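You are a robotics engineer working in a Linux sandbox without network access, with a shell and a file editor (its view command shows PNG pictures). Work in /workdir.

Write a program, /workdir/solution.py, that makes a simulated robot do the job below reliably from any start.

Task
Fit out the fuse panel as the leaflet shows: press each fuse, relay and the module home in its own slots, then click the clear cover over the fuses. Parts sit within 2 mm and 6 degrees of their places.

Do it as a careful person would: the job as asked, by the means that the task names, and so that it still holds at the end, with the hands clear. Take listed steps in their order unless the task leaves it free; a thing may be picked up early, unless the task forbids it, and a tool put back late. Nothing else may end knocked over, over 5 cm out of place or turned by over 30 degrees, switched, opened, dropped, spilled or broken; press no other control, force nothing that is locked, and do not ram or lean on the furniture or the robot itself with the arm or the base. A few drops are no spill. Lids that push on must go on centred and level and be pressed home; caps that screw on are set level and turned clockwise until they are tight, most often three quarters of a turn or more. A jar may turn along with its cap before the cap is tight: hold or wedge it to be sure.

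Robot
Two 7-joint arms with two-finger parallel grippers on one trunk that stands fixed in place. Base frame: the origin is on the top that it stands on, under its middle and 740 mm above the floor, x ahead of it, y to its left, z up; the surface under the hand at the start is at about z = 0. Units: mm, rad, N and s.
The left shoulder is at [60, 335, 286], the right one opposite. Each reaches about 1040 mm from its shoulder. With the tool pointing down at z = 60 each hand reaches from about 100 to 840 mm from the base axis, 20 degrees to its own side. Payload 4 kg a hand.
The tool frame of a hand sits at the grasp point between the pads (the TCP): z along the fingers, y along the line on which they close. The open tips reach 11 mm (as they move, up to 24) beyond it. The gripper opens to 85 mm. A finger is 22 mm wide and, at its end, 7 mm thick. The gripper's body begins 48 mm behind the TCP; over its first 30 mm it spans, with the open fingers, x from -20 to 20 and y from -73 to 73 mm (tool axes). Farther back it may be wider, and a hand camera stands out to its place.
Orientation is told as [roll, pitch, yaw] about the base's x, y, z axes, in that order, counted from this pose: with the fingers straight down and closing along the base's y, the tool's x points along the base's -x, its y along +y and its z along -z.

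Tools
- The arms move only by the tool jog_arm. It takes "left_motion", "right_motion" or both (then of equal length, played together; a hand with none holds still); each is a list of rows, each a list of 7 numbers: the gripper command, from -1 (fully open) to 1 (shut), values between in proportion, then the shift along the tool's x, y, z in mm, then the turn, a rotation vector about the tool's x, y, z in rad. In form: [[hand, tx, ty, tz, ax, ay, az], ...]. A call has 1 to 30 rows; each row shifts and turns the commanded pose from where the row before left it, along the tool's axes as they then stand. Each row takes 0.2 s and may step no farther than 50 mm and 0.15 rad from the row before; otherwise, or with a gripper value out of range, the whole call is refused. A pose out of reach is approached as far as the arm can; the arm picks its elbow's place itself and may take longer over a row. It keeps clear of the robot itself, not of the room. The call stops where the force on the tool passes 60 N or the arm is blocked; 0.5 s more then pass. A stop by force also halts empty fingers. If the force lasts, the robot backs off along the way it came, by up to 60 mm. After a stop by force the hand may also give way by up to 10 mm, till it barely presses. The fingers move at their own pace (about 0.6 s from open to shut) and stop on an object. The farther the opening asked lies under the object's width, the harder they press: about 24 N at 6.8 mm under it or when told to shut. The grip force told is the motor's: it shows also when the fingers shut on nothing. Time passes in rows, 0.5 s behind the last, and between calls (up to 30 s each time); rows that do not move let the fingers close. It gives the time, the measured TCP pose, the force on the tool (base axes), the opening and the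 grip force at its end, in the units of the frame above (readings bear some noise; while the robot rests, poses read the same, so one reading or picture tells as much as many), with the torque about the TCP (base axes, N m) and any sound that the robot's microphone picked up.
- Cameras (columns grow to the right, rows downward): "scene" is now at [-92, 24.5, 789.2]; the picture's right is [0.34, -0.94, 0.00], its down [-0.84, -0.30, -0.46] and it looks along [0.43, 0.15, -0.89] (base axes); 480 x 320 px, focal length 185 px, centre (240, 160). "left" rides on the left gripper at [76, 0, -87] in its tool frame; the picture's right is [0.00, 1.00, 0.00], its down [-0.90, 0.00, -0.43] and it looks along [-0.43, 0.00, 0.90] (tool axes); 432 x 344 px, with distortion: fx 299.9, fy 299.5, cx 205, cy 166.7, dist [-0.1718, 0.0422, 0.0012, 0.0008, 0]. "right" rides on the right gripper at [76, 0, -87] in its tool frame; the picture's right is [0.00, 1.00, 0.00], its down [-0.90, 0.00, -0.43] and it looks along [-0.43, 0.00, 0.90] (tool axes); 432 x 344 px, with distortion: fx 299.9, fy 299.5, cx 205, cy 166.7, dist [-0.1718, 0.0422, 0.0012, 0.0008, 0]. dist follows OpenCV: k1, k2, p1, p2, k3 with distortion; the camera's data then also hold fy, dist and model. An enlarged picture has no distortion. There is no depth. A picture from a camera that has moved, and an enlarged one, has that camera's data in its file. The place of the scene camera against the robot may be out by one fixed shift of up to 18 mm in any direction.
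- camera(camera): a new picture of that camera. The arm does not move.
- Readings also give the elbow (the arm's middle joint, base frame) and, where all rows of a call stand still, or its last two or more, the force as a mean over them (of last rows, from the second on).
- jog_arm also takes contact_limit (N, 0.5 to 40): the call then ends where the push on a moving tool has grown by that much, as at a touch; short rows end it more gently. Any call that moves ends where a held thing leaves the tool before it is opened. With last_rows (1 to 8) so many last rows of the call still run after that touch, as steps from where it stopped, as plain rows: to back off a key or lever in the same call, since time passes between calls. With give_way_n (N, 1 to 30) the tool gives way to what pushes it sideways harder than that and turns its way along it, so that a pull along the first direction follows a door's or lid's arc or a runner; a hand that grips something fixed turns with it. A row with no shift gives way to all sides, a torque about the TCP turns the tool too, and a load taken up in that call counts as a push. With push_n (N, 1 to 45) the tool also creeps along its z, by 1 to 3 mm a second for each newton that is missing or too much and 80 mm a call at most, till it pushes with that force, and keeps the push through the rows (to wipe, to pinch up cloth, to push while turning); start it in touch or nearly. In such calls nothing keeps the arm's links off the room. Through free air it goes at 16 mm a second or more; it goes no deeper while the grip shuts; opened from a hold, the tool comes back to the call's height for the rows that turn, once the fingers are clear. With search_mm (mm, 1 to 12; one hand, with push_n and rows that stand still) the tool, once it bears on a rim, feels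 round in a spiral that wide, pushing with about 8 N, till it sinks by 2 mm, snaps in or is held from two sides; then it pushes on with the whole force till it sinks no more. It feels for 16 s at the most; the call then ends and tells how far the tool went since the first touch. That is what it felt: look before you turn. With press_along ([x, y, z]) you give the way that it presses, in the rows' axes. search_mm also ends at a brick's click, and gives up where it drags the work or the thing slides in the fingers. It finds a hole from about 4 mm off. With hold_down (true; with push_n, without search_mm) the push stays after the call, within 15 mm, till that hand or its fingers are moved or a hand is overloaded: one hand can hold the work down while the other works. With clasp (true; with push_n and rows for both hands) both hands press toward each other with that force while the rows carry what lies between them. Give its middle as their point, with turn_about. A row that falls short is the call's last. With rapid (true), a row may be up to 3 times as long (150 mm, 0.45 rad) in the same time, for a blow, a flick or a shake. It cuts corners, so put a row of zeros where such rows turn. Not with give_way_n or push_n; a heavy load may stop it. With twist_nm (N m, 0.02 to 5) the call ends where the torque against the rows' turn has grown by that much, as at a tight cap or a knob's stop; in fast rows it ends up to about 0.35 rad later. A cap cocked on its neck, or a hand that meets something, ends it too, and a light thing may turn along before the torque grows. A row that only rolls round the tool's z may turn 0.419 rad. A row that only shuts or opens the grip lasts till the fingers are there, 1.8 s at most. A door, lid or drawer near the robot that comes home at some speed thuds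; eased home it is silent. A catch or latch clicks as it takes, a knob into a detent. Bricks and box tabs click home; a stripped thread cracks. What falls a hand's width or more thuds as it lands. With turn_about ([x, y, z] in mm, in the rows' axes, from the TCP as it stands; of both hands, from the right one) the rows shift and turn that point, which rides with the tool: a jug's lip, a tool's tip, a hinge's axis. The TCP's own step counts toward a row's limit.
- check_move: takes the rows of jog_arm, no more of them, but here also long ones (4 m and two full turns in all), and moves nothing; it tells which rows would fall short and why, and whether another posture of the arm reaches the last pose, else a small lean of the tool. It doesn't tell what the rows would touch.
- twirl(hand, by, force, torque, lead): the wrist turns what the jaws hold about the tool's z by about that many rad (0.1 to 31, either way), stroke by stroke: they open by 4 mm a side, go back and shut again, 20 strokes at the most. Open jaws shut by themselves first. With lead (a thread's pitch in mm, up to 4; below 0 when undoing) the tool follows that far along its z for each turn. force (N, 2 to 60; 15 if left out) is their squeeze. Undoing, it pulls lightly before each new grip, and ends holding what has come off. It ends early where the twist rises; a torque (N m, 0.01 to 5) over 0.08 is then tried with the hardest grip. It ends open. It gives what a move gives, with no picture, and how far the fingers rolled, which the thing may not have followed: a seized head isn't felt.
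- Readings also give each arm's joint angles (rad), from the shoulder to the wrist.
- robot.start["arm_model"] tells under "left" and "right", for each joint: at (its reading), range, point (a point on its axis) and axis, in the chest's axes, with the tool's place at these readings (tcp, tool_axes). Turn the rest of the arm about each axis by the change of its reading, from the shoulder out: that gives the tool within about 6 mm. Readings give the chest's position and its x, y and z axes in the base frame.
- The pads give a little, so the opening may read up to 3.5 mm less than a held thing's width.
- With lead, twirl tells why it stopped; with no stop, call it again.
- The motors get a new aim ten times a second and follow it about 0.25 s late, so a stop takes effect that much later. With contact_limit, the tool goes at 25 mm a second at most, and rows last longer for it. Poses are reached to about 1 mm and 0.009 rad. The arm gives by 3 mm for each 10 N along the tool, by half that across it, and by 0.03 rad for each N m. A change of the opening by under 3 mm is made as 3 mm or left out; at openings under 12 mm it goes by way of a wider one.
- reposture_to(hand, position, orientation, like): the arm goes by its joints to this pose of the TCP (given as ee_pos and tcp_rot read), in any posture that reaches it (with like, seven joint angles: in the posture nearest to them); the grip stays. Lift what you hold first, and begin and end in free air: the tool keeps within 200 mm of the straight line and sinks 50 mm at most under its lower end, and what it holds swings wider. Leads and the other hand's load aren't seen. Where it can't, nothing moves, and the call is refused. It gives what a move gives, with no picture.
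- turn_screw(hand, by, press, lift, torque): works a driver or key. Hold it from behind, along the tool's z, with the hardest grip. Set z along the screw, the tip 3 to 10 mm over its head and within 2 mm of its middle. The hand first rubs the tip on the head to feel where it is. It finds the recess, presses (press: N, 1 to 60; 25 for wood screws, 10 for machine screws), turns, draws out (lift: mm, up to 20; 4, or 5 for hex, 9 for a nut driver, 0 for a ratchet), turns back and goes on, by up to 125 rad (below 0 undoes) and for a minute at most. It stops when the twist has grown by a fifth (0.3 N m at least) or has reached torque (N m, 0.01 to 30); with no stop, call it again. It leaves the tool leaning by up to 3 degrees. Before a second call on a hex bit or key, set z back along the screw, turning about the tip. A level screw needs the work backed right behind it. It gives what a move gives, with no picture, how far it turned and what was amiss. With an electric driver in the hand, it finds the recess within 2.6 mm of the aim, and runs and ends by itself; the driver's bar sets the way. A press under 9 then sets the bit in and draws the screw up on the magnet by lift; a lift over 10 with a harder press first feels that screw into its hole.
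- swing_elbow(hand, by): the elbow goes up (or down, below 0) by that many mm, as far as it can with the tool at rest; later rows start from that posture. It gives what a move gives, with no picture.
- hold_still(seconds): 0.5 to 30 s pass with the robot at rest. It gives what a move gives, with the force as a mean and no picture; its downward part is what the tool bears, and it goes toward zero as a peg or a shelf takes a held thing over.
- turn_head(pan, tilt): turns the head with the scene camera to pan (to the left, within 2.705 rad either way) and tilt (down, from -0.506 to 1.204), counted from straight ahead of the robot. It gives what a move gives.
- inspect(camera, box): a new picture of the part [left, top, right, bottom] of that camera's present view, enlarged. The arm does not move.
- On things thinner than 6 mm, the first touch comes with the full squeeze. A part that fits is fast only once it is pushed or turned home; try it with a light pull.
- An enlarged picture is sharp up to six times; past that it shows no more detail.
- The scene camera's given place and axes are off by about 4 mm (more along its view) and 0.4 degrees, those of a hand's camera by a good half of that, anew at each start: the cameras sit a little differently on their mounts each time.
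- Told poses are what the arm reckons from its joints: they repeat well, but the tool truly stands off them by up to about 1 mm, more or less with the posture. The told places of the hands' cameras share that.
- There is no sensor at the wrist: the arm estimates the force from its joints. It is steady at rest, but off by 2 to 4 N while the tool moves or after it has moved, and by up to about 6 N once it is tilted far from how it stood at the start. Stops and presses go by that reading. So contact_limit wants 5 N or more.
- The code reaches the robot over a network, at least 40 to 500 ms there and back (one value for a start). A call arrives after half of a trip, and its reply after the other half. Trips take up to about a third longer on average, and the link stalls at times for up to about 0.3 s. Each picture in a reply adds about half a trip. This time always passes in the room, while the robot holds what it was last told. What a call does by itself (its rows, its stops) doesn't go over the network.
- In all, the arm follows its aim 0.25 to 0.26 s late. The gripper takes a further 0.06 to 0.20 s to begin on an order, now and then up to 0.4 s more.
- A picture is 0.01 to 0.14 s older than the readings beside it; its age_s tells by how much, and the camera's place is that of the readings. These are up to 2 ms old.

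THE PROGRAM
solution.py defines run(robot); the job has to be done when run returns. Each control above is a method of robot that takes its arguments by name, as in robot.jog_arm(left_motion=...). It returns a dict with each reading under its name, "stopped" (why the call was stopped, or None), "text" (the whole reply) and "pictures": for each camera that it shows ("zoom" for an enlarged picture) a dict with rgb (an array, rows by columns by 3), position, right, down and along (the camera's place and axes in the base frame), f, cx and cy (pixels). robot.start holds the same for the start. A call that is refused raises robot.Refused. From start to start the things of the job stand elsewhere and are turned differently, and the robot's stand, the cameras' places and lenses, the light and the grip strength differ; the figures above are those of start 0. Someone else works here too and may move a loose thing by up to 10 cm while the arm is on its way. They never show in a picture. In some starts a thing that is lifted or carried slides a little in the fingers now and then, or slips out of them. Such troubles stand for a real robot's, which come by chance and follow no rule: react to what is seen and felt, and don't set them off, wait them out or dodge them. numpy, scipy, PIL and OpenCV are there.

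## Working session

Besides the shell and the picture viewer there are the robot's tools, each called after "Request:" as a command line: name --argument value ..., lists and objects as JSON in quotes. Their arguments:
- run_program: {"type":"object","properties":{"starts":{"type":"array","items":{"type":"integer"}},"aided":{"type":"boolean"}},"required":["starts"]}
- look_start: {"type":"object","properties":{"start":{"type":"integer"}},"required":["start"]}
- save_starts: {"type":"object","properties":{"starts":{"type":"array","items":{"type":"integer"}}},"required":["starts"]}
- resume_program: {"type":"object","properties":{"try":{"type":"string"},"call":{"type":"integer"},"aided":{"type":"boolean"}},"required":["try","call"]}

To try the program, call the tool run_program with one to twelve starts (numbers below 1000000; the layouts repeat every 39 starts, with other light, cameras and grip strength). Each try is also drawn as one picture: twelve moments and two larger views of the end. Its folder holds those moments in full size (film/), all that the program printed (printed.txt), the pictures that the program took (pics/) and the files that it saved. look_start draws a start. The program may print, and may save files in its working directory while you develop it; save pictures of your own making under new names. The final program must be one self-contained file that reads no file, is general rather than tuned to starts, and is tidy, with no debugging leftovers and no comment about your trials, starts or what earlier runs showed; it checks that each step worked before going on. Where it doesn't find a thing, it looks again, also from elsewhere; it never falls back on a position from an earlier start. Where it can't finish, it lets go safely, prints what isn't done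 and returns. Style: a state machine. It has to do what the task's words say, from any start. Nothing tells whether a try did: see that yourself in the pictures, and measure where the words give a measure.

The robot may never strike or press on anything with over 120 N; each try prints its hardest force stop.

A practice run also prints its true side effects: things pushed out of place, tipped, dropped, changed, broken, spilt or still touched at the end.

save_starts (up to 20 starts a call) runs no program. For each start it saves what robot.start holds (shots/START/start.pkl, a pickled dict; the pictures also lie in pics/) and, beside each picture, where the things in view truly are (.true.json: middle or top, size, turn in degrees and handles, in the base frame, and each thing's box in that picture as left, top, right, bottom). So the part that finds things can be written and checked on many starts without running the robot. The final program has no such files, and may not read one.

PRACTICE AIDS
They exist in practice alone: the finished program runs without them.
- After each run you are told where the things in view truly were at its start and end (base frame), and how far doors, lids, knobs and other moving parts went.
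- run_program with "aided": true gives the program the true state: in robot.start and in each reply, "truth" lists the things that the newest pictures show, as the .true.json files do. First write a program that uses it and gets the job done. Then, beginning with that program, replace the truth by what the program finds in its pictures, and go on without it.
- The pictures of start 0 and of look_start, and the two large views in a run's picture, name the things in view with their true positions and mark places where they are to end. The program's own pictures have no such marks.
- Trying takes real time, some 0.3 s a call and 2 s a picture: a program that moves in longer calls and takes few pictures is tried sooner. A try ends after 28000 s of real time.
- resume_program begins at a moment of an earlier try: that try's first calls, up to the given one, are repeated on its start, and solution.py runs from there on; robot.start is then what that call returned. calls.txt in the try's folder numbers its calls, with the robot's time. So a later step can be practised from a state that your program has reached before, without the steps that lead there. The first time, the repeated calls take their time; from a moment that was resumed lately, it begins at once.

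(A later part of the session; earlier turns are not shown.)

```bash
cd /workdir && ls && wc -l src/*.py && cat build.sh && cat src/85_pick.py
```

```text
__pycache__
build.sh
col.py
col2.py
col3.py
col4.py
core.py
dev.py
dev_main.py
dev_resume.py
dev_skill.py
devlog.py
e1.py
e2.py
e3.py
ed.py
fake.py
foot.py
geo.py
hues.py
lg.sh
mont.py
mounts.pkl
pics
runs
sb.sh
sbs.sh
sheet.py
shots
solution.py
src
start0
stats.py
t1.py
t2.py
t3.py
t4.py
t5.py
t6.py
t7.py
tr.py
v
vis.py
   86 src/10_math.py
  117 src/20_shape.py
  181 src/30_fit.py
  192 src/40_models.py
  247 src/50_hand.py
  118 src/60_bench.py
  118 src/65_spot.py
  123 src/70_grasp.py
  247 src/80_job.py
  272 src/85_pick.py
  136 src/90_plug.py
 1837 total
#!/bin/bash
cd /workdir; cat src/*.py > core.py

    # ------------------------------------------------------------------------------------------------------ picking

    def seatings(self, hand, held):
        """The part's poses in its seat that the hand reaches while holding it so, the handiest first."""
        seats = [self.seat @ flip for flip in self.kind.flips]
        seats = [seat for seat in seats
                 if all(hand.spans(shift(z=height) @ seat @ inverse(held), 4) for height in (0, self.kind.reach + 45))]
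        return sorted(seats, key=lambda seat: abs(hand.bearings(seat @ inverse(held))[3]))

    def can_plug(self, hand):
        grips = [plug_grip(self.kind, np.eye(4), self.kind.plug_cover, X, lean) for lean in PLUG_LEANS]
        return any(self.seatings(hand, inverse(grip)) for grip in grips)

    def plug_lean(self, taker, held):
        """The least lean of the taker's grip with which it reaches the seat, for a part that the giver holds so."""
        for lean in PLUG_LEANS:
            grip = plug_grip(self.kind, held, self.kind.plug_cover, -taker.side * Z, lean)
            seats = self.seatings(taker, inverse(grip) @ held)
            if seats and (not lean or abs(taker.bearings(seats[0] @ inverse(held) @ grip)[3]) < 2.4):
                return lean
        return None

    def effort(self, hand, grasp, thing):
        """What it takes a hand to carry a grasp through to its purpose; None if it can't."""
        held = inverse(grasp.tool) @ thing.pose
        if not hand.spans(grasp.tool) or grasp.purpose == PLUG and not self.seatings(hand, held):
            return None
        lean = self.plug_lean(self.other(hand), held) if grasp.purpose == OFFER else 0
        return None if lean is None else grasp.cost + hand.strain(grasp.tool) ** 2 + 4 * abs(lean)

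    def approach(self):
        """Chooses a grasp and goes to just above it."""
        options = [(self.effort(hand, grasp, thing), hand, grasp, thing) for thing in self.wanted()
                   for grasp in grasps_of(thing) for hand in self.hands]
        options = [option for option in options if option[0] is not None]
        for _, hand, grasp, thing in sorted(options, key=lambda option: option[0]):
            if not grasp.fit_in(thing, self.bench.obstacles(thing.place, thing)):
                continue
            if any(np.dot(apart(grasp.tool, tool), (1, 20)) < 5 for tool in self.failed_grasps):
                continue
            self.park(self.other(hand))
            hand.asked_opening = min(85, max(grasp.opening + 14, 40))
            route = self.way(hand, grasp.tool @ shift(z=-70), grasp.tool)
            if route:
                self.thing, self.grasp, self.holder, self.last_seen = thing, grasp, hand, thing.place
                log("grasp", hand.name, grasp.purpose, grasp.cost, grasp.width, grasp.opening, grasp.share)
                hand.travel(route)
                return self.pick
        self.thing = self.wanted()[0]
        self.last_seen, self.failed_grasps = self.thing.place, []
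        raise Setback("there is no way to take the part")

    def look_closely(self, hand, thing):
        """Measures a loose part anew; tells whether it lies about as it was thought to."""
        kind, before = thing.kind, thing.pose
        view = hand.look(apply(before, kind.shape.middle), kind.radius + 10, self.bench.obstacles(thing.place, thing))
        tilt = 0.04 if np.abs(before[2, :3]).max() > 0.99 else 0.2
        fit = search(kind.shape, [view], rolled(kind, before), 7, (3, 3, 2, tilt, tilt, 0.1))[0]
        if fit.score < 0.7:
            footing = self.bench.footing(kind, view, thing.place)
            fit = max([fit] + [recognise(kind, view, footing, odd) for odd in (False, True)], key=lambda fit: fit.merit)
        note("above", fit, view, kind.shape, before)
        if fit.score < 0.45:
            self.false_finds.append(thing)
            raise Setback("the part is no longer there")
        thing.pose = self.bench.settled(kind, fit.pose, view.eye)
        return apart(thing.pose, before, kind.centre)[0] < 9 and thing.pose[:3, 2] @ before[:3, 2] > 0.95

    def pick(self):
        thing, hand, planned = self.thing, self.holder, self.grasp
        if hand.move(planned.tool @ shift(z=-28 - thing.kind.radius / 3), pace=5, contact_limit=8):
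            self.failed_grasps.append(planned.tool)
            raise Setback("the hand met something")
        as_thought = self.look_closely(hand, thing)
        alike = [grasp for grasp in grasps_of(thing) if (grasp.purpose, grasp.width) == (planned.purpose, planned.width)]
        grasp = min(alike, key=lambda grasp: np.dot(apart(grasp.tool, planned.tool), (1, 40)), default=None)
        if not as_thought or not grasp or not grasp.fit_in(thing, self.bench.obstacles(thing.place, thing)):
            hand.move(hand.pose @ shift(z=-30))
            return self.choose
        earlier, self.failed_grasps = self.failed_grasps, self.failed_grasps + [planned.tool, grasp.tool]
        hand.grip(grasp.opening)
        hand.move(grasp.tool @ shift(z=-28))
        hand.move(grasp.tool @ shift(z=-6), pace=4, contact_limit=8)
        if grasp.purpose == DRAG:
            self.grasp = grasp
            return self.drag
        if apart(hand.pose, grasp.tool)[0] < 8:
            hand.move(grasp.tool, pace=2, contact_limit=8)
        if apart(hand.pose, grasp.tool)[0] > (6.5 if earlier else 2.5):
            raise Setback("the fingers met something")
        hand.grip(0)
        log("width", hand.opening, hand.force, self.readings[hand.name + "_finger_force"], vec(inverse(grasp.tool) @ hand.pose)[:3], hand.joints)
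        if not max(grasp.width - 3.5, 2.5) < hand.opening < grasp.width + 2:
            self.false_finds += [thing] * (hand.opening < 2.5)
            hand.grip(grasp.opening)
            raise Setback("the fingers did not shut on the part")
        self.held = pinched(thing.kind, inverse(hand.pose) @ thing.pose)
        self.bench.loose.remove(thing)
        self.thing, self.failed_grasps = None, earlier
        if hand.move(shift(z=15) @ hand.pose, shift(z=15) @ hand.pose @ shift(z=-35), pace=10) or not hand.is_holding:
            raise Setback("the part did not come up with the hand")
        return {PLUG: self.show, OFFER: self.hand_over, FETCH: self.put_down}[grasp.purpose]

    def drag(self):
        """Presses lightly on the part with the fingertips and draws it into the open."""
        thing, hand, tool = self.thing, self.holder, self.grasp.tool
        obstacles = self.bench.obstacles(thing.place, thing)
        for way in self.bench.ways_out(thing, self.grasp.off_centre):
            tools = subdivided([tool, pose(way) @ tool], 5)
            if hand.spans(tools[-1]) and all(clearance(whole_hand_shape(0), on, obstacles) > 0.8 for on in tools):
                log("drag", way)
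                hand.move(shift(z=-4) @ tool, pace=2, contact_limit=5)
                hand.jog([np.zeros(6)] * 3 + rows_through(subdivided([tool, tools[-1]], 3)), push_n=8,
                         press_along=[float(value) for value in -tool[2, :3]])
                hand.move(shift(z=45) @ hand.pose, pace=10)
                self.bench.loose.remove(thing)
                self.last_seen = thing.place + way
                return self.choose
        raise Setback("there is no room to drag the part")

    def put_down(self):
        """Lays the held part on a free piece of bench, where it can be taken in a better way."""
        hand, kind = self.holder, self.kind
        self.park(self.other(hand))
        fit = self.fit_in_hand([self.own_view()], self.held)
        self.held = fit.pose if fit.score > 0.5 else self.held
        lean, _ = laying_down(kind, self.held)
        outline = np.vstack([apply(self.held, kind.shape.corners), hand.shape.corners])
        keeps_on = self.can_plug(hand if kind is COVER else self.other(hand))
        places = self.bench.free_places([hand] if keeps_on else self.hands)
        for share, place, roll in itertools.product((1, 0.6, 0), places[:40:4], (0, 1, -1, 2, -2, 3)):
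            tool = pointing_down((0, 0, 0), heading_of(place - hand.shoulder) + roll) @ turn(lean, share)
            middle = apply(tool @ self.held, kind.centre)
            tool = pose(place - (*middle[:2], apply(tool, outline)[:, 2].min())) @ tool
            room = clearance(whole_hand_shape(round(hand.opening + 10)), shift(z=8) @ tool, self.bench.obstacles(place))
            route = room > 3 and self.way(hand, shift(z=40) @ tool, tool)
            if route:
                hand.travel(route)
                if hand.move(shift(z=8) @ tool, pace=5, contact_limit=8):
                    hand.move(shift(z=45) @ tool, pace=10)
                    self.bench.taken_places.append(place)
                    return self.put_down
                hand.move(shift(z=-1) @ tool, pace=2, contact_limit=5)
                hand.grip(min(85, hand.opening + 12))
                hand.move(hand.pose @ shift(z=-45), pace=10)
                self.last_seen = place
                return self.choose
        raise Setback("there is no free place for the part")

    # ------------------------------------------------------------------------------------------------- handing over

    def own_view(self):
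        return self.holder.look_in_hand(apply(self.held, self.kind.shape.middle), self.kind.radius + 8)

    def fit_in_hand(self, views, guess):
        """The held part's pose in the tool's frame, also where it has slid or turned between the fingers."""
        kind, spread = self.kind, (3, 0.1, 3, 0.003, 0.2, 0.003)
        guess = pinched(kind, guess)
        fit = refine(kind.shape, views, guess, spread, 1.5)
        if fit.score < 0.7:
            middle = apply(guess, kind.shape.middle)
            sight = unit(middle - views[0].eye)
            guesses = [pinched(kind, pose(middle + sight * depth) @ turn(Y, angle) @ pose(-middle) @ guess)
                       for angle in np.arange(-4, 5) * 0.13 for depth in (-4, 0, 4)]
            fits = search(kind.shape, views, guesses, 10, (3, 0.5, 3, 0.003, 0.2, 0.003), sight, keep=4)
            fit = max(fit, refine(kind.shape, views, pinched(kind, fits[0].pose), spread, 1.0),
                      key=lambda fit: fit.merit)
        return fit

    def measure_held(self, views):
        """Takes the held part's pose, and the turn that its contacts show, from views in the holder's frame."""
        kind, fit = self.kind, self.fit_in_hand(views, self.held)
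        if len(kind.rolls) > 1:
            fits = [refine(kind.shape, views, guess, (1, 0.1, 1, 0.003, 0.03, 0.003), 1.5) for guess in rolled(kind, fit.pose)]
            log("rolls", np.array([f.key_score for f in fits]))
            fit = max(fits, key=lambda fit: fit.merit)
        colours = {colour_of(view, kind, fit.pose) for view in views[::-1]}
        note(f"held {self.holder.name} {'/'.join(map(str, colours))} {np.round(LAST, 2)}", fit, views[0], kind.shape, self.held)
        if fit.score < 0.4:
            raise Setback("the part can't be made out in the fingers")
        self.held = fit.pose
        if fit.score > 0.6 and colours & colours_of(kind) & HUES.keys() and self.step.colour not in colours:
            raise Setback("the part in the fingers has another colour")

    def watch_held(self, giver, taker):
        """Measures the held part with both cameras, once each has seen where the other hand's pads really are.
        Returns the taker's pose in the giver's frame."""
        kind, lens = self.kind, inverse(giver.mount)
        middle = apply(self.holder.pose @ self.held, kind.shape.middle)
        tips = apply(taker.pose, Z * (tip_depth(taker.opening) - 8))
        from_giver = giver.look_in_hand(apply(inverse(giver.pose), (middle + tips) / 2),
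                                        kind.radius + 8 + length(middle - tips) / 3)
        from_taker = taker.look_in_hand(apply(inverse(taker.pose), middle), kind.radius + 10)
        between = inverse(giver.pose) @ taker.pose
        part = [(kind.shape, lens @ (between if self.holder is taker else np.eye(4)) @ self.held)]
        view = from_giver.moved(lens, part)
        fit = refine(taker.looks, [view], lens @ between, (1.5, 1.5, 0.02, 0.001, 0.001, 0.002), 2.5)
        note("taker pads", fit, view, pad_shape(taker.opening), lens @ between)
        between = giver.mount @ fit.pose if fit.score > 0.4 else between
        if self.holder is giver:
            view = from_taker.moved(lens @ between, part)
            fit = refine(giver.looks, [view], lens, (0.2, 0.2, 1.5, 0.001, 0.001, 0.002), 2.0)
            note("giver pads", fit, view, pad_shape(giver.opening), lens)
            between = inverse(fit.pose) @ lens @ between if fit.score > 0.35 else between
        into = np.eye(4) if self.holder is giver else inverse(between)
        self.measure_held([from_giver.moved(into, [(taker.looks, into @ between)]),
                           from_taker.moved(into @ between, [(giver.looks, into)])])
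        if self.holder is taker:
            self.own_fit = refine(kind.shape, [from_taker], self.held, (1, 0.1, 1, 0.003, 0.02, 0.003), 1.5)
            note(f"own ref c={self.own_fit.cross_score:.2f}", self.own_fit, from_taker, kind.shape, self.held)
        return between

    def offering_pose(self, giver):
        """The hands meet at a right angle, both leaning back a little, which keeps their wrists well bent."""
        place = apply(self.bench.panel, MEETING_PLACE + 14 * giver.side * Y)
        return pose(place) @ turn(Y, 0.4) @ frame((0, 0, 0), (0, giver.side, -1), (0, -giver.side, -1))

    def hand_over(self):
        giver, kind = self.holder, self.kind
        taker = self.other(giver)
        closing, lean = giver.side * Z, self.plug_lean(taker, self.held) or 0
        askew = heading_of(plug_grip(kind, self.held, kind.plug_cover, closing, lean)[:3, 2])
        self.send(giver, self.offering_pose(giver) @ turn(Z, -askew))
        self.measure_held([self.own_view()])
        if abs(self.held[2, 2]) > 0.5:
            raise Setback("the part has turned in the fingers")
        most_cover = kind.plug_cover + 4 * abs(lean)
        grip = giver.pose @ plug_grip(kind, self.held, most_cover, closing, lean)
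        taker.asked_opening = kind.size[0] + 20
        self.send(taker, grip @ shift(z=-90))
        taker.move(grip @ shift(z=-most_cover - 7), pace=20)
        log("meet", lean, giver.joints, taker.joints)
        between = self.watch_held(giver, taker)
        for cover in np.arange(most_cover, 0.75 * most_cover, -0.2):
            grip = plug_grip(kind, self.held, cover, closing, lean)
            if clearance(hand_shape(round(kind.size[0])), grip, [(giver.shape, np.eye(4))]) > 1.2:
                break
        else:
            raise Setback("too little of the part stands out of the fingers")
        taker.asked_opening = kind.size[0] + 12
        stopped = taker.move(taker.pose @ inverse(between) @ grip, pace=4, contact_limit=8)
        taker.grip(0)
        log("taken", cover, stopped, taker.opening, taker.force, giver.force)
        if not taker.is_holding or not kind.size[0] - 3.5 < taker.opening < kind.size[0] + 2.5:
            raise Setback("the other hand did not shut on the part")
        giver.grip(giver.opening + 14)
        self.holder, self.held = taker, inverse(grip) @ self.held
        giver.asked_opening = min(85, giver.asked_opening + 20)
        giver.move(giver.pose @ shift(z=-32), pace=12)
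        return self.measure

    def show(self):
        """Brings a part that is held by its top before the other hand's camera."""
        hand, kind = self.holder, self.kind
        watcher = self.other(hand)
        post = self.offering_pose(watcher)
        tips = post @ frame((kind.plug_cover - kind.height - 5, 0, 20), watcher.side * Y, X)
        self.send(hand, tips @ shift(z=-tip_depth(hand.opening)))
        watcher.asked_opening = 85
        self.send(watcher, post @ shift(z=-90))
        watcher.move(post @ shift(z=-25 - kind.size[0] / 2), pace=20)
        return self.measure

    def measure(self):
        watcher = self.other(self.holder)
        if not self.holder.is_holding:
            raise Setback("the part has left the fingers")
        self.watch_held(watcher, self.holder)
        watcher.move(watcher.pose @ shift(z=-60))
        self.park(watcher)
        return self.plug
```

```bash
cd /workdir && cat src/65_spot.py src/80_job.py
```

```text
# ------------------------------------------------------------------------------------------------- spotting the parts

HUES = {"red": 350, "orange": 30, "yellow": 49, "green": 135, "blue": 218, "purple": 268}
CELLS = np.array(list(itertools.product((np.arange(10) + 0.5) / 10 - 0.5, repeat=3)))
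LAST = [0, 0, 0]

# For each size of spot: how far round it the bench is bare, the contrast that it usually has, and what it may be.
SPOT_SIZES = ((18, 0.35, (FUSE,)), (32, 0.27, (RELAY, FLASHER)), (60, 0.19, (MODULE, COVER)))


def top_view(view, middle, radius, step, height):
    """A picture's tones as seen from straight above, the points that they belong to, and which of these show."""
    offsets = np.arange(-radius, radius + 1, step)
    points = np.stack([*np.meshgrid(offsets, offsets), np.zeros((len(offsets),) * 2)], -1) + (*middle[:2], height)
    tones = cv2.remap(view.blurred(1.2), view.project(points).astype(np.float32), None, cv2.INTER_LINEAR)
    coarse = points[::3, ::3]
    shown = view.shows(coarse.reshape(-1, 3)).reshape(coarse.shape[:2])
    return tones, points, shown.repeat(3, 0).repeat(3, 1)[:len(offsets), :len(offsets)]


def peaks(scores, least, apart_by):
    """The cells that beat all others near them, the best first."""
    best = cv2.dilate(scores.astype(np.float32), np.ones((2 * apart_by + 1,) * 2))
    cells = np.argwhere((scores.astype(np.float32) >= best) & (scores > least))
    return sorted(map(tuple, cells), key=lambda cell: -scores[cell])


def spots(view, middle, radius, size, least):
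    """Places whose colour differs from all that lies about `size` mm round them, the plainest first."""
    cells = 8
    tones, points, shown = top_view(view, middle, radius + size, size / cells, min(20, size - 12))
    tones = cv2.GaussianBlur(tones * np.float32((0.3, 1, 1)), (0, 0), 1.2)
    contrasts = []
    for angle in np.arange(12) * PI / 6:
        roll = np.round(cells * toward(angle)[:2]).astype(int)
        contrast = length(tones - np.roll(tones, roll, (0, 1)))
        contrasts.append(np.where(np.roll(shown, roll, (0, 1)), contrast, np.inf))
    contrasts = np.sort(contrasts, 0)
    scores = np.where(shown & np.isfinite(contrasts[8]), (contrasts[0] + contrasts[1]) / 2, 0)
    scores, points = scores[cells:-cells, cells:-cells], points[cells:-cells, cells:-cells]
    return [points[cell] for cell in peaks(scores, least, 5)]


def panel_places(view):
    """Places where a grey slab of the panel's size lies on the yellowish bench, the likeliest first."""
    step = 6
    tones, points, shown = top_view(view, (300, 0), 720, step, PANEL_TOP)
    greyness = np.where(shown, tones[..., 2], 0).astype(np.float32)
    sides = [np.roll(cv2.blur(greyness, box), roll, (0, 1))
             for box, roll in (((5, 30), (0, 14)), ((5, 30), (0, -14)), ((20, 5), (23, 0)), ((20, 5), (-23, 0)))]
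    scores = cv2.blur(greyness, (19, 31)) - np.sort(sides, 0)[1:].mean(0)
    return [points[cell] * (1, 1, 0) for cell in peaks(scores * (np.abs(points[..., 0] - 300) < 200), 0.05, 10)]


def colour_at(view, points, vivid=False):
    """The name of the colour that the view shows at these points, or at the most vivid of them: glare washes out
    a fuse's upper face, but not its sides."""
    pixels = view.project(points[view.shows(points)]).round().astype(int)
    colours = view.rgb[pixels[:, 1], pixels[:, 0]].astype(float)
    if not len(colours):
        return None
    brightness = colours.max(1)
    if vivid:
        vividness = np.ptp(colours, axis=1) / (brightness + 150)
        colours = colours[vividness >= np.percentile(vividness, 90)]
    else:
        colours = colours[brightness <= max(240, np.percentile(brightness, 20))]
    hue, saturation, value = cv2.cvtColor(np.median(colours, 0).astype(np.float32)[None, None], cv2.COLOR_RGB2HSV)[0, 0]
    LAST[:] = hue, saturation, value
    name = min(HUES, key=lambda name: abs(wrap(np.radians(hue - HUES[name]))))
    palest = 0.42 if name == "orange" else 0.2 if name == "yellow" and vivid else 0.3
    return name if saturation > palest and value > 35 else "grey"


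def colour_of(view, kind, where):
    inside = kind.size - 0.8 if kind is FUSE else 0.7 * kind.size
    return colour_at(view, apply(where, kind.centre + CELLS * inside), vivid=kind is FUSE)


def standing_out(view, kind, where):
    """By how much a part's body differs more from nearly all that lies round it than it does in itself."""
    points = apply(where, kind.centre + CELLS * kind.size)
    pixels = view.project(points[view.shows(points)])
    if len(pixels) < 0.15 * len(points):
        return 0.0
    outside = cv2.fillConvexPoly(np.ones(view.rgb.shape[:2], np.uint8), cv2.convexHull(pixels.astype(np.int32)), 0)
    distances = cv2.distanceTransform(outside, cv2.DIST_L2, 3) * view.pixel_size(points).mean() / np.sqrt(kind.radius)
    tones = view.blurred(1.2) * (0.3, 1, 1)
    contrasts = length(tones - np.median(tones[distances == 0], 0))
    return np.percentile(contrasts[(distances > 0.5) & (distances < 1)], 15) - np.median(contrasts[distances == 0])


def resting_poses(kind, place, odd):
    """The poses in which a part usually rests at a place, or the odd ones: tilted, on end or sunk in a hole."""
    lying = [turn(Y, PI / 2) @ turn(Z, roll) for roll in kind.rolls[::1 + 2 * (kind is FLASHER)]]
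    attitudes = [np.eye(4)] if kind is COVER else lying
    if odd:
        tilt = 0.55 if kind is FUSE else 0.3
        attitudes = [turn(axis, tilt) @ attitude for attitude in attitudes[:2] for axis in (X, Y, -X, -Y)]
        attitudes += [turn(X, PI), turn(X, PI / 2), lying[0] if kind is COVER else np.eye(4)]
    rises = [-apply(attitude, kind.shape.corners - kind.centre)[:, 2].min() for attitude in attitudes]
    sunk = [(np.eye(4), rises[-1] - 12)] if odd and kind is not COVER and place[2] > 10 else []
    return [pose(place + Z * rise) @ turn(Z, heading) @ attitude @ pose(-kind.centre)
            for attitude, rise in [*zip(attitudes, rises), *sunk] for heading in np.arange(24) * PI / 12]


def recognise(kind, view, place, odd):
    """The best fit of a kind of part that rests near a place."""
    tilt = 0.25 if odd else 0.06
    return search(kind.shape, [view], resting_poses(kind, place, odd), 4 + kind.radius / 2,
                  (9, 9, 3, tilt, tilt, 1))[0]


def rolled(kind, where):
    """The poses that a part's body can't tell from the given one."""
    return [where @ turn(Z, roll) for roll in kind.rolls]


# ------------------------------------------------------------------------------------------------ the state machine

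MOST_ROUNDS = 24
HIGH = 320
QUICK, THOROUGH, LENIENT = range(3)
TILES = sorted(itertools.product((-185, 0, 175), (-300, -100, 100, 300)), key=lambda tile: abs(tile[1] - 40))


class Job:
    """Each state is a method that returns the next state. A state that finds its step gone wrong raises Setback."""

    def __init__(self, robot):
        self.robot, self.readings = robot, dict(robot.start)
        self.left, self.right = self.hands = [Hand(robot, self.readings, name) for name in ("left", "right")]
        self.bench = Bench()
        self.rounds = collections.Counter()
        self.setbacks_in_a_row = 0
        self.failed_grasps, self.false_finds = [], []
        self.step = self.thing = self.grasp = self.last_seen = None
        self.holder = self.held = self.own_fit = None
        self.plug_tries = 0

    def run(self):
        state = self.prepare
        while state:
            log("--", state.__name__)
            try:
                state = state()
            except (Setback, self.robot.Refused) as setback:
                print(f"{self.step.name if self.step else 'setting up'}: {setback}")
                log("SETBACK", self.step and self.step.name, state.__name__, setback)
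                self.setbacks_in_a_row += 1
                state = self.recover if self.setbacks_in_a_row < 8 else self.finish

    @property
    def kind(self):
        return self.step.kind

    @property
    def seat(self):
        return self.bench.seat(self.step)

    def other(self, hand):
        return self.right if hand is self.left else self.left

    # ------------------------------------------------------------------------------------------------ getting about

    def way(self, hand, goal, *onward):
        """A clear route to a goal, if the arm can go it and on through the further poses."""
        bench, shape = self.bench, whole_hand_shape(round(hand.asked_opening, -1))
        laden = hand is self.holder and hand.is_holding

        def room(tool):
            return clearance(shape, tool, bench.tall_obstacles)

        def passes_over(tool):
            low = bench.low_obstacles(tool[:3, 3]) + [(BENCH_TOP, shift(z=20))]
            return min(clearance(shape, tool, low), clearance(self.kind.shape, tool @ self.held, low)) > 14

        if all(hand.spans(tool) for tool in (goal, *onward)):
            needed = min(20, room(hand.pose), room(goal)) - 2
            for height in (75, 95, 115) * laden + (145, 215) * (bench.sheet is not None) + (HIGH,):
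                route = hand.route(goal, height)
                tools = subdivided(route[:-1], 30)
                if all(room(tool) > needed and (height > 120 or passes_over(tool)) for tool in tools):
                    if hand.reaches([*route, *onward]):
                        return route
                    log("unreached", height, vec(goal))
        return None

    def send(self, hand, goal):
        route = self.way(hand, goal)
        if not route:
            self.park(hand)
            route = self.way(hand, goal)
        if not route:
            raise Setback(f"the {hand.name} hand has no way to where it is needed")
        hand.travel(route)

    def park(self, hand):
        if not hand.is_at(hand.rest):
            hand.travel(self.way(hand, hand.rest) or hand.route(hand.rest, HIGH))
            hand.untwist()

    def look_over(self, place, radius, turned=0.0):
        """Takes the handiest hand above a place and looks at it; None if no hand gets there."""
        options, obstacles = [], self.bench.tall_obstacles
        ground = place + rectangle(140, 140, 3)
        for hand, standoff, roll in itertools.product(self.hands, (50, -10, 120), np.arange(-3, 5) * PI / 4):
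            heading = heading_of(place - hand.shoulder) + roll
            tool = pointing_down(place + standoff * toward(heading) + 200 * Z, heading)
            hidden = FEET.hides(ground, apply(tool, hand.mount[:3, 3])).sum()
            cost = (0.3 * abs(roll - turned) + 0.02 * abs(standoff - 50) + 0.5 * hidden
                    + apart(hand.pose, tool)[0] / 400)
            if hand.spans(tool, 10):
                options.append((cost, hand, tool))
        for _, hand, tool in sorted(options, key=lambda option: option[0]):
            if clearance(whole_hand_shape(85), tool, obstacles) > 25:
                self.park(self.other(hand))
                hand.asked_opening = 85
                route = self.way(hand, tool)
                if route:
                    hand.travel(route)
                    return hand, hand.look(place, radius, obstacles)
        return None, None

    # ------------------------------------------------------------------------------------------------------ finding

    def prepare(self):
        for hand in self.hands:
            for heading in (0, 1.2, -1.2):
                hand.travel(hand.route(hand.rest @ turn(Z, heading), HIGH))
                if hand.calibrate():
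                    break
            else:
                raise Setback(f"the {hand.name} camera does not make out its fingers")
            self.park(hand)
            log(hand.name, vec(inverse(CAMERA_MOUNT) @ hand.mount))
        return self.find_panel

    def scene_view(self, place=None, radius=None):
        picture = self.robot.camera(camera="scene")["pictures"]["scene"]
        view = View(picture, told_camera(picture))
        if place is not None:
            picture = enlarged(self.robot, "scene", view.project(place), radius / view.pixel_size(place))
        return View(picture, told_camera(picture))

    def find_panel(self):
        """Finds the panel and its leaflet with the head's camera, and measures the panel with a hand's."""
        bench, spread = self.bench, (30, 30, 3, 0.005, 0.005, 0.1)
        for pan in (None, 0.0, 0.6, -0.6):
            if pan is not None:
                self.robot.turn_head(pan=pan, tilt=1.1)
            for place in panel_places(self.scene_view())[:3]:
                view = self.scene_view(place, 170)
                panel = search(PANEL, [view], [pose(place) @ turn(Z, angle) for angle in (0, 0.1, -0.1)], 45, spread)[0]
                note("scene panel", panel, view, PANEL)
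                if panel.score < 0.35:
                    continue
                view = self.scene_view(apply(panel.pose, (340, 0, 130)), 380)
                guesses = [panel.pose @ shift(245, y) @ turn(Z, angle) for y in (-90, 0, 90) for angle in (0, 0.1, -0.1)]
                sheet = search(SHEET, [view], guesses, 70, spread)[0]
                note("sheet", sheet, view, SHEET)
                bench.panel, bench.sheet = panel.pose, sheet.pose
                _, view = self.look_over(panel.pose[:3, 3] * (1, 1, 0), 135)
                guess = pose(panel.pose[:3, 3] * (1, 1, 0)) @ turn(Z, heading_of(panel.pose[:3, 0]))
                close = search(PANEL, [view] if view else [], [guess], 30, (20, 20, 1, 0.003, 0.003, 0.05))[0]
                note("panel", close, view, PANEL)
                if close.score > 0.5 and sheet.score > 0.35:
                    bench.panel, bench.sheet = close.pose, pose((close.pose - panel.pose)[:3, 3]) @ sheet.pose
                    return self.survey
                for hand in self.hands:
                    self.park(hand)
                bench.panel = bench.sheet = None
        raise Setback("the panel and its leaflet are not to be seen")

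    def missing(self, kind):
        """The colours of the parts of a kind that are still to be found."""
        wanted = collections.Counter(step.colour for step in LEAFLET if step.kind is kind)
        return wanted - collections.Counter(thing.colour for thing in self.bench.things if thing.kind is kind)

    def sweep(self, tile, care=QUICK, turned=0.0):
        """Looks over one tile of the bench and adds the parts that it shows to the known ones."""
        bench, thorough = self.bench, care > QUICK
        hand, view = self.look_over(tile, 150, turned)
        for size, contrast, kinds in SPOT_SIZES if hand else ():
            looks = 0
            for place in spots(view, tile, 140, size, contrast / (1 + 1.5 * thorough)):
                colour = colour_at(view, place + CELLS * size / 3)
                likely = [kind for kind in kinds if self.missing(kind)
                          and (thorough or kind is FUSE or colour in self.missing(kind))]
                outside = SURROUNDINGS.clearance(apply(inverse(bench.panel), [place]))[0] < -2
                if likely and looks < 12 and not outside and not bench.explains(place, colour, view.eye, thorough):
                    looks += 1
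                    self.identify(hand, place, likely, care)

    def identify(self, hand, place, kinds, care):
        """Takes a close look at a spot, and notes the part that it turns out to be."""
        bench = self.bench
        doubted = [thing for thing in bench.loose if thing.covers(place, apply(hand.pose, hand.mount[:3, 3]))]
        view = hand.look(place, max(kind.radius for kind in kinds) * 1.3 + 8, bench.obstacles(place, *doubted))
        best = None
        for odd in (False, True)[:1 + (care > QUICK or FUSE in kinds)]:
            for kind in kinds:
                fit = recognise(kind, view, bench.footing(kind, view, place), odd)
                if not best or fit.merit > best[1].merit + 0.05 * odd:
                    best = kind, fit
            if best[1].score > 0.72:
                break
        kind, fit = best
        thing = Thing(kind, colour_of(view, kind, fit.pose), bench.settled(kind, fit.pose, view.eye))
        plain = standing_out(view, kind, fit.pose)
        sure = fit.merit + min(plain, 0.5) > 1.25 or kind is not FUSE and fit.key_score > 0.5
        like_fixture = kind is FUSE and thing.colour in ("red", "orange")
        likely = plain > 0.1 and (care == LENIENT or not like_fixture)
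        known = bench.explains(thing.place, thing.colour, view.eye, sure)
        if thing.colour not in colours_of(kind) and care > QUICK and kind is self.kind and fit.key_score > 0.5:
            thing.colour, likely = self.step.colour, True
        misses = sum(false.kind is kind and length(false.place - thing.place) < 6 for false in self.false_finds)
        in_fixture = kind is COVER and clearance(kind.shape, thing.pose, [(FIXTURE, bench.panel)]) < -5
        good = (fit.score > 0.55 and (sure and (misses < 2 or care == LENIENT) or likely and not misses)
                and thing.colour in colours_of(kind) and not known and not in_fixture)
        note(f"{'FOUND' if good else 'no'} {NAMES[kind]} {thing.colour} {np.round(LAST, 2)} p={plain:.2f} {thing.place.round()}", fit, view, kind.shape)
        if good:
            bench.loose = [known for known in bench.loose
                           if known.kind is not kind or length(known.place - thing.place) > kind.radius / 2] + [thing]

    def survey(self):
        for tile in TILES:
            if any(self.missing(step.kind) for step in LEAFLET):
                self.sweep(apply(self.bench.panel, (*tile, 0)))
        return self.choose

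    def wanted(self):
        """The known loose parts that suit the present step."""
        return [thing for thing in self.bench.loose if (thing.kind, thing.colour) == (self.kind, self.step.colour)]

    def seek(self):
        """Looks for the present step's part, from where it was last seen outward, and then more closely."""
        tiles = [apply(self.bench.panel, (*tile, 0)) for tile in TILES]
        if self.last_seen is not None:
            tiles = sorted([self.last_seen * (1, 1, 0), *tiles], key=lambda tile: length(tile - self.last_seen))
        near = [(tile, care, 0) for care in (QUICK, THOROUGH) for tile in tiles[:2] if self.last_seen is not None]
        passes = ((QUICK, 0), (THOROUGH, PI / 2), (LENIENT, -PI / 2))
        for tile, care, turned in near + [(tile, care, turned) for care, turned in passes for tile in tiles]:
            self.sweep(tile, care, turned + self.rounds[self.step] // (MOST_ROUNDS // 2) * PI / 4)
            if self.wanted():
                return self.approach
        self.rounds[self.step] += MOST_ROUNDS // 2
        raise Setback("the part is nowhere to be seen")

    def choose(self):
        """Takes up the first open step of the leaflet; the cover goes on only over a full set of fuses."""
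        open_steps = [step for step in LEAFLET if step not in self.bench.fitted]
        fuses_in = all(step.kind is not FUSE for step in open_steps)
        steps = [step for step in open_steps if self.rounds[step] < MOST_ROUNDS and (fuses_in or step.kind is not COVER)]
        if not steps:
            return self.finish
        if steps[0] is not self.step:
            self.step, self.last_seen, self.failed_grasps = steps[0], None, []
        log("=====", self.step.name)
        self.rounds[self.step] += 1
        self.thing = self.holder = None
        self.plug_tries = self.setbacks_in_a_row = 0
        return self.approach if self.wanted() else self.seek
```

```bash
cd /workdir && cat src/10_math.py src/40_models.py
```

```text
"""Fits out the fuse panel.

The parts lie on their sides. One hand picks a part up from above and offers it to the other, which takes it by its
top, plugs it in and presses it home. Every pose comes from fitting a solid model of the thing to picture edges.
Poses are 4 x 4 matrices; lengths are in mm, angles in rad.
"""
import collections
import copy
import functools
import itertools
import re

import cv2
import numpy as np
from scipy.spatial.transform import Rotation

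PI = np.pi
X, Y, Z = np.eye(3)


# ---------------------------------------------------------------------------------------------------------- poses

def pose(place=(0, 0, 0), axes=None):
    matrix = np.eye(4)
    matrix[:3, 3] = place
    if axes is not None:
        matrix[:3, :3] = axes
    return matrix


def shift(x=0.0, y=0.0, z=0.0):
    return pose((x, y, z))


def turn(axis, angle):
    return pose(axes=Rotation.from_rotvec(np.asarray(axis, float) * angle).as_matrix())


def frame(place, x_axis, z_axis):
    """The pose with this z axis whose x axis comes nearest to the given one."""
    z_axis = unit(z_axis)
    y_axis = unit(np.cross(z_axis, x_axis))
    return pose(place, np.column_stack([np.cross(y_axis, z_axis), y_axis, z_axis]))


def pointing_down(place, heading):
    """The pose of a tool that points down, with its x axis (the camera's side) toward the heading."""
    return frame(place, toward(heading), -Z)


def toward(heading):
    return np.array([np.cos(heading), np.sin(heading), 0.0])


def heading_of(vector):
    return np.arctan2(vector[1], vector[0])


def inverse(matrix):
    return pose(-matrix[:3, :3].T @ matrix[:3, 3], matrix[:3, :3].T)


def apply(matrix, points):
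    return np.asarray(points, float) @ matrix[:3, :3].T + matrix[:3, 3]


def rotvec(axes):
    return Rotation.from_matrix(axes[:3, :3]).as_rotvec()


def length(vectors):
    return np.linalg.norm(vectors, axis=-1)


def unit(vectors):
    vectors = np.asarray(vectors, float)
    return vectors / np.maximum(length(vectors), 1e-9)[..., None]


def wrap(angle):
    return (angle + PI) % (2 * PI) - PI


def apart(a, b, point=(0, 0, 0)):
    """How far a point of a body lies apart in two poses, and the angle between them."""
    return length(apply(a, point) - apply(b, point)), length(rotvec(a[:3, :3].T @ b[:3, :3]))


# ------------------------------------------------------------------------------------------- the things of the job
# A part's frame lies in the middle of its seating face, z up, x and y along the panel's axes when it is plugged in.

RELAY_BLADES = ((0, 8.4, X), (0, -8.4, X), (-8.4, 0, X), (8, 0, Y))
FLASHER_BLADES = ((-2, 7.5, X), (-2, -7.5, X), (7, 0, Y))
FUSE_BLADES = ((0, 4.65, Y), (0, -4.65, Y))
MODULE_PLUGS = ((10, 20), (-14, 11))
PANEL_TOP, BLOCK_TOP, BLOCK_PLACE = 22.0, 29.0, (-29, 45)


class Kind:
    """What is known of one sort of part: its model, its body's size, how far its contacts reach, the turns about its
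    axis in which it may lie, how much of its body the picking and the plugging hand cover, and how far from home its
    seat begins to resist."""

    def __init__(self, shape, size, reach, rolls, pick_cover, plug_cover, stall):
        self.shape, self.size, self.reach, self.rolls = shape, np.array(size, float), reach, rolls
        self.pick_cover, self.plug_cover, self.stall = pick_cover, plug_cover, stall
        self.height = self.size[2]
        self.centre = np.array([0, 0, self.height / 2])
        self.flips = [turn(Z, angle) for angle in ((0, PI) if len(rolls) == 1 else (0,))]
        self.radius = length(shape.corners - self.centre).max()


def with_blades(shape, blades, *measures):
    for x, y, across in blades:
        shape.blade(x, y, across, *measures)
    return shape


def fuse_shape():
    shape = Shape(0.9).box(4.4, 18.3, 0, 10.2, radius=0.4).box(5.4, 19.1, 10.2, 12.3, radius=0.4)
    return with_blades(shape, FUSE_BLADES, 5.2, 6.5, 0.65, 1.1)


def relay_shape():
    return with_blades(Shape(1.6).box(28, 28, 0, 26, radius=0.8), RELAY_BLADES, 6.3, 11, 0.8, 1.15)


def flasher_shape():
    shape = Shape(1.6, rolling=0.2).cone(15.3, 15.3, 0, 3).cone(15, 15, 3, 32).cone(15, 13, 32, 34)
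    return with_blades(shape, FLASHER_BLADES, 6.3, 11, 0.8, 1.15)


def module_shape():
    shape = Shape(2.5).box(24, 58, 0, 44, radius=1.5)
    for y, width in MODULE_PLUGS:
        shape.box(10, width, -11, 0, y=y, radius=0.5, key=True)
    return shape


def cover_shape():
    return Shape(3.0).box(55.6, 87.6, 0, 23).box(8, 48, 23, 35, radius=1.0, key=True)


FUSE = Kind(fuse_shape(), (4.4, 18.3, 12.3), 6.5, [0], 5.0, 5.5, 4.7)
RELAY = Kind(relay_shape(), (28, 28, 26), 11, np.arange(4) * PI / 2, 10.5, 13, 5.5)
FLASHER = Kind(flasher_shape(), (30, 30, 34), 11, np.arange(12) * PI / 6, 14, 17, 5.5)
MODULE = Kind(module_shape(), (24, 58, 44), 11, [0, PI], 20, 20, 5.5)
COVER = Kind(cover_shape(), (55.6, 87.6, 35), 0, [0], 0, 10, 4.0)
RIB_SIZE = np.array([8.0, 48.0, 12.0])

Step = collections.namedtuple("Step", "name kind colour seat")

# The leaflet's steps in their order, with the seats in the panel's frame.
LEAFLET = (
    Step("red fuse (LAMP 10)", FUSE, "red", (-14, 72, BLOCK_TOP)),
    Step("orange fuse (DIAL 5)", FUSE, "orange", (-14, 45, BLOCK_TOP)),
    Step("green fuse (MAIN 30)", FUSE, "green", (-14, 18, BLOCK_TOP)),
    Step("yellow fuse (FAN 20)", FUSE, "yellow", (-40, 72, BLOCK_TOP)),
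    Step("blue fuse (IGN 15)", FUSE, "blue", (-40, 45, BLOCK_TOP)),
    Step("purple fuse (TAIL 3)", FUSE, "purple", (-40, 18, BLOCK_TOP)),
    Step("black relay (START)", RELAY, "grey", (33, 72, PANEL_TOP)),
    Step("blue relay (BEAM)", RELAY, "blue", (33, 26, PANEL_TOP)),
    Step("black relay (HORN)", RELAY, "grey", (33, -20, PANEL_TOP)),
    Step("ignition module", MODULE, "orange", (-25, -56, PANEL_TOP)),
    Step("flasher relay", FLASHER, "grey", (33, -70, PANEL_TOP)),
    Step("fuse cover", COVER, "grey", (*BLOCK_PLACE, PANEL_TOP)),
)


def colours_of(kind):
    return {step.colour for step in LEAFLET if step.kind is kind}


def panel_shape():
    """The panel with the mouths of its slots; its frame lies on the bench under its middle, x toward the relays."""
    shape = Shape(2.0).box(120, 192, 4, PANEL_TOP).box(50, 82, PANEL_TOP, BLOCK_TOP, *BLOCK_PLACE)
    shape.samples[shape.samples[:, 2] < PANEL_TOP - 0.1, 14] = 0
    shape.box(127, 226, 0, 4, radius=1.0, weight=0.1)
    for _, kind, _, (x, y, z) in LEAFLET:
        blades = {FUSE: FUSE_BLADES, RELAY: RELAY_BLADES, FLASHER: FLASHER_BLADES}.get(kind, ())
        wide, narrow = (8.0, 3.6) if kind is FUSE else (8.85, 3.3)
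        for blade_x, blade_y, across in blades:
            size = (wide, narrow) if across is X else (narrow, wide)
            shape.mark(*size, z, x + blade_x, y + blade_y, key=True)
        for plug_y, width in MODULE_PLUGS if kind is MODULE else ():
            shape.mark(13.1, width + 2.3, z, x, y + plug_y, key=True)
    return shape


def fixture_shape():
    """The panel, its bolts and the three wooden holders beside it."""
    shape = Shape(3.0).box(120, 192, 4, PANEL_TOP).box(50, 82, PANEL_TOP, BLOCK_TOP, *BLOCK_PLACE).box(127, 226, 0, 4)
    for x, y in itertools.product((-51, 51), (-104.5, 104.5)):
        shape.box(10, 10, 4, 9, x, y)
    return shape.box(108, 108, 0, 14, -10, -200).box(52, 88, 0, 14, 103, -190).box(116, 96, 0, 14, -6, 195)


def surroundings_shape():
    """The room to keep out of, in the panel's frame: the wire spool, the gearbox station and the window."""
    shape = Shape(12.0).cone(75, 75, 0, 125, 335, 420).box(32, 84, 0, 116, 168, -490).box(50, 110, 0, 25, 168, -490)
    for radius, x, y in ((24, 38, -390), (20, 83, -455), (27, -7, -460)):
        shape.cone(radius, radius, 0, 20, x, y)
    shape.spacing = 2000.0
    return shape.box(300, 520, 0, 25, 90, -775).box(220, 460, 0, 270, 350, -680).box(100, 2400, 0, 900, 480)


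def feet_shape():
    """The feet of the head's post and of the two arms."""
    return Shape(10.0).cone(51, 51, -200, 400).cone(46, 46, -200, 400, 60, 330).cone(46, 46, -200, 400, 60, -330)


def leaflet_shape():
    """The leaning sheet; its frame lies in the middle of its foot, x toward its back."""
    return Shape(8.0).solid(rectangle(200, 420, 0, x=100), rectangle(4, 420, 265, x=137))


PANEL, FIXTURE, SURROUNDINGS = panel_shape(), fixture_shape(), surroundings_shape()
BENCH_TOP, FEET, SHEET = Shape(2000.0).box(3000, 3000, -50, 0), feet_shape(), leaflet_shape()


# ------------------------------------------------------------------------------------------------------ the gripper

PAD_HALF, PAD_ROUND = 11.0, 5.2
CAMERA_MOUNT = frame((76, 0, -87), Y, (-0.4302, 0, 0.9027))


def tip_depth(opening):
    """How far the fingertips reach beyond the TCP."""
    return np.sqrt(58.1 ** 2 - (opening / 2 - 5.2) ** 2) - 33.5


def fingertip(opening, lean, onto=16):
    """The tool's pose in a frame that lies under its lowest point, z down, when it leans about its closing line. The
    frame moves from the pads' middle toward their lower corner by `onto` mm for each rad of lean."""
    foot = np.clip(-onto * lean, -PAD_HALF, PAD_HALF)
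    overhang = (PAD_HALF - abs(foot)) * abs(np.sin(lean))
    return shift(z=-overhang) @ turn(Y, lean) @ shift(-foot, 0, -tip_depth(opening))


def add_hand(shape, opening):
    """Adds the pads' backings, the knuckles, the gripper's body, the camera and the wrist."""
    tip = tip_depth(opening)
    shape.spacing = 4.0
    for side in (-1, 1):
        shape.box(15, 7.5, tip - 37.5, tip - 6, y=side * (opening / 2 + 10.4), weight=0)
        shape.box(39, 28, tip - 62, tip - 35, y=side * (opening / 2 + 17), weight=0)
    shape.spacing = 12.0
    shape.box(40, 132, -85, -48, weight=0).box(76, 76, -150, -78, weight=0).box(88, 88, -330, -150, weight=0)
    return shape


@functools.lru_cache(maxsize=64)
def pad_shape(opening):
    """The hand as a camera sees it: only the pads have edges to be fitted."""
    tip, shape = tip_depth(opening), Shape(1.2)
    arc = [(PAD_HALF + PAD_ROUND * (np.cos(a) - 1), tip + PAD_ROUND * (np.sin(a) - 1))
           for a in np.linspace(0, PI / 2, 7)]
    outline = [(PAD_HALF, tip - 37.45)] + arc + [(-x, z) for x, z in arc[::-1]] + [(-PAD_HALF, tip - 37.45)]
    for side, layer in itertools.product((-1, 1), ((0.1, 1.6), (1.6, 6.7))):
        shape.solid(*([(x, side * (opening / 2 + depth), z) for x, z in outline] for depth in layer), smooth=True)
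    heel = shape.samples[:, 2] < tip - 37.4
    shape.samples[heel, 13] = 0
    shape.samples[heel & (shape.samples[:, 0] < PAD_HALF - 0.1), 14] = 0
    return add_hand(shape, opening)


@functools.lru_cache(maxsize=64)
def hand_shape(opening, trim=0.0):
    """The room that the hand takes up, with its fingertips shorter by `trim`."""
    tip, shape = tip_depth(opening), Shape(2.0)
    for side in (-1, 1):
        shape.box(2 * PAD_HALF, 6.7, tip - 37.45, tip - trim, y=side * (opening / 2 + 3.35))
    return add_hand(shape, opening)


@functools.lru_cache(maxsize=64)
def whole_hand_shape(opening, trim=0.0):
    return copy.deepcopy(hand_shape(opening, trim)).box(66, 50, -128, -72, x=68)
```

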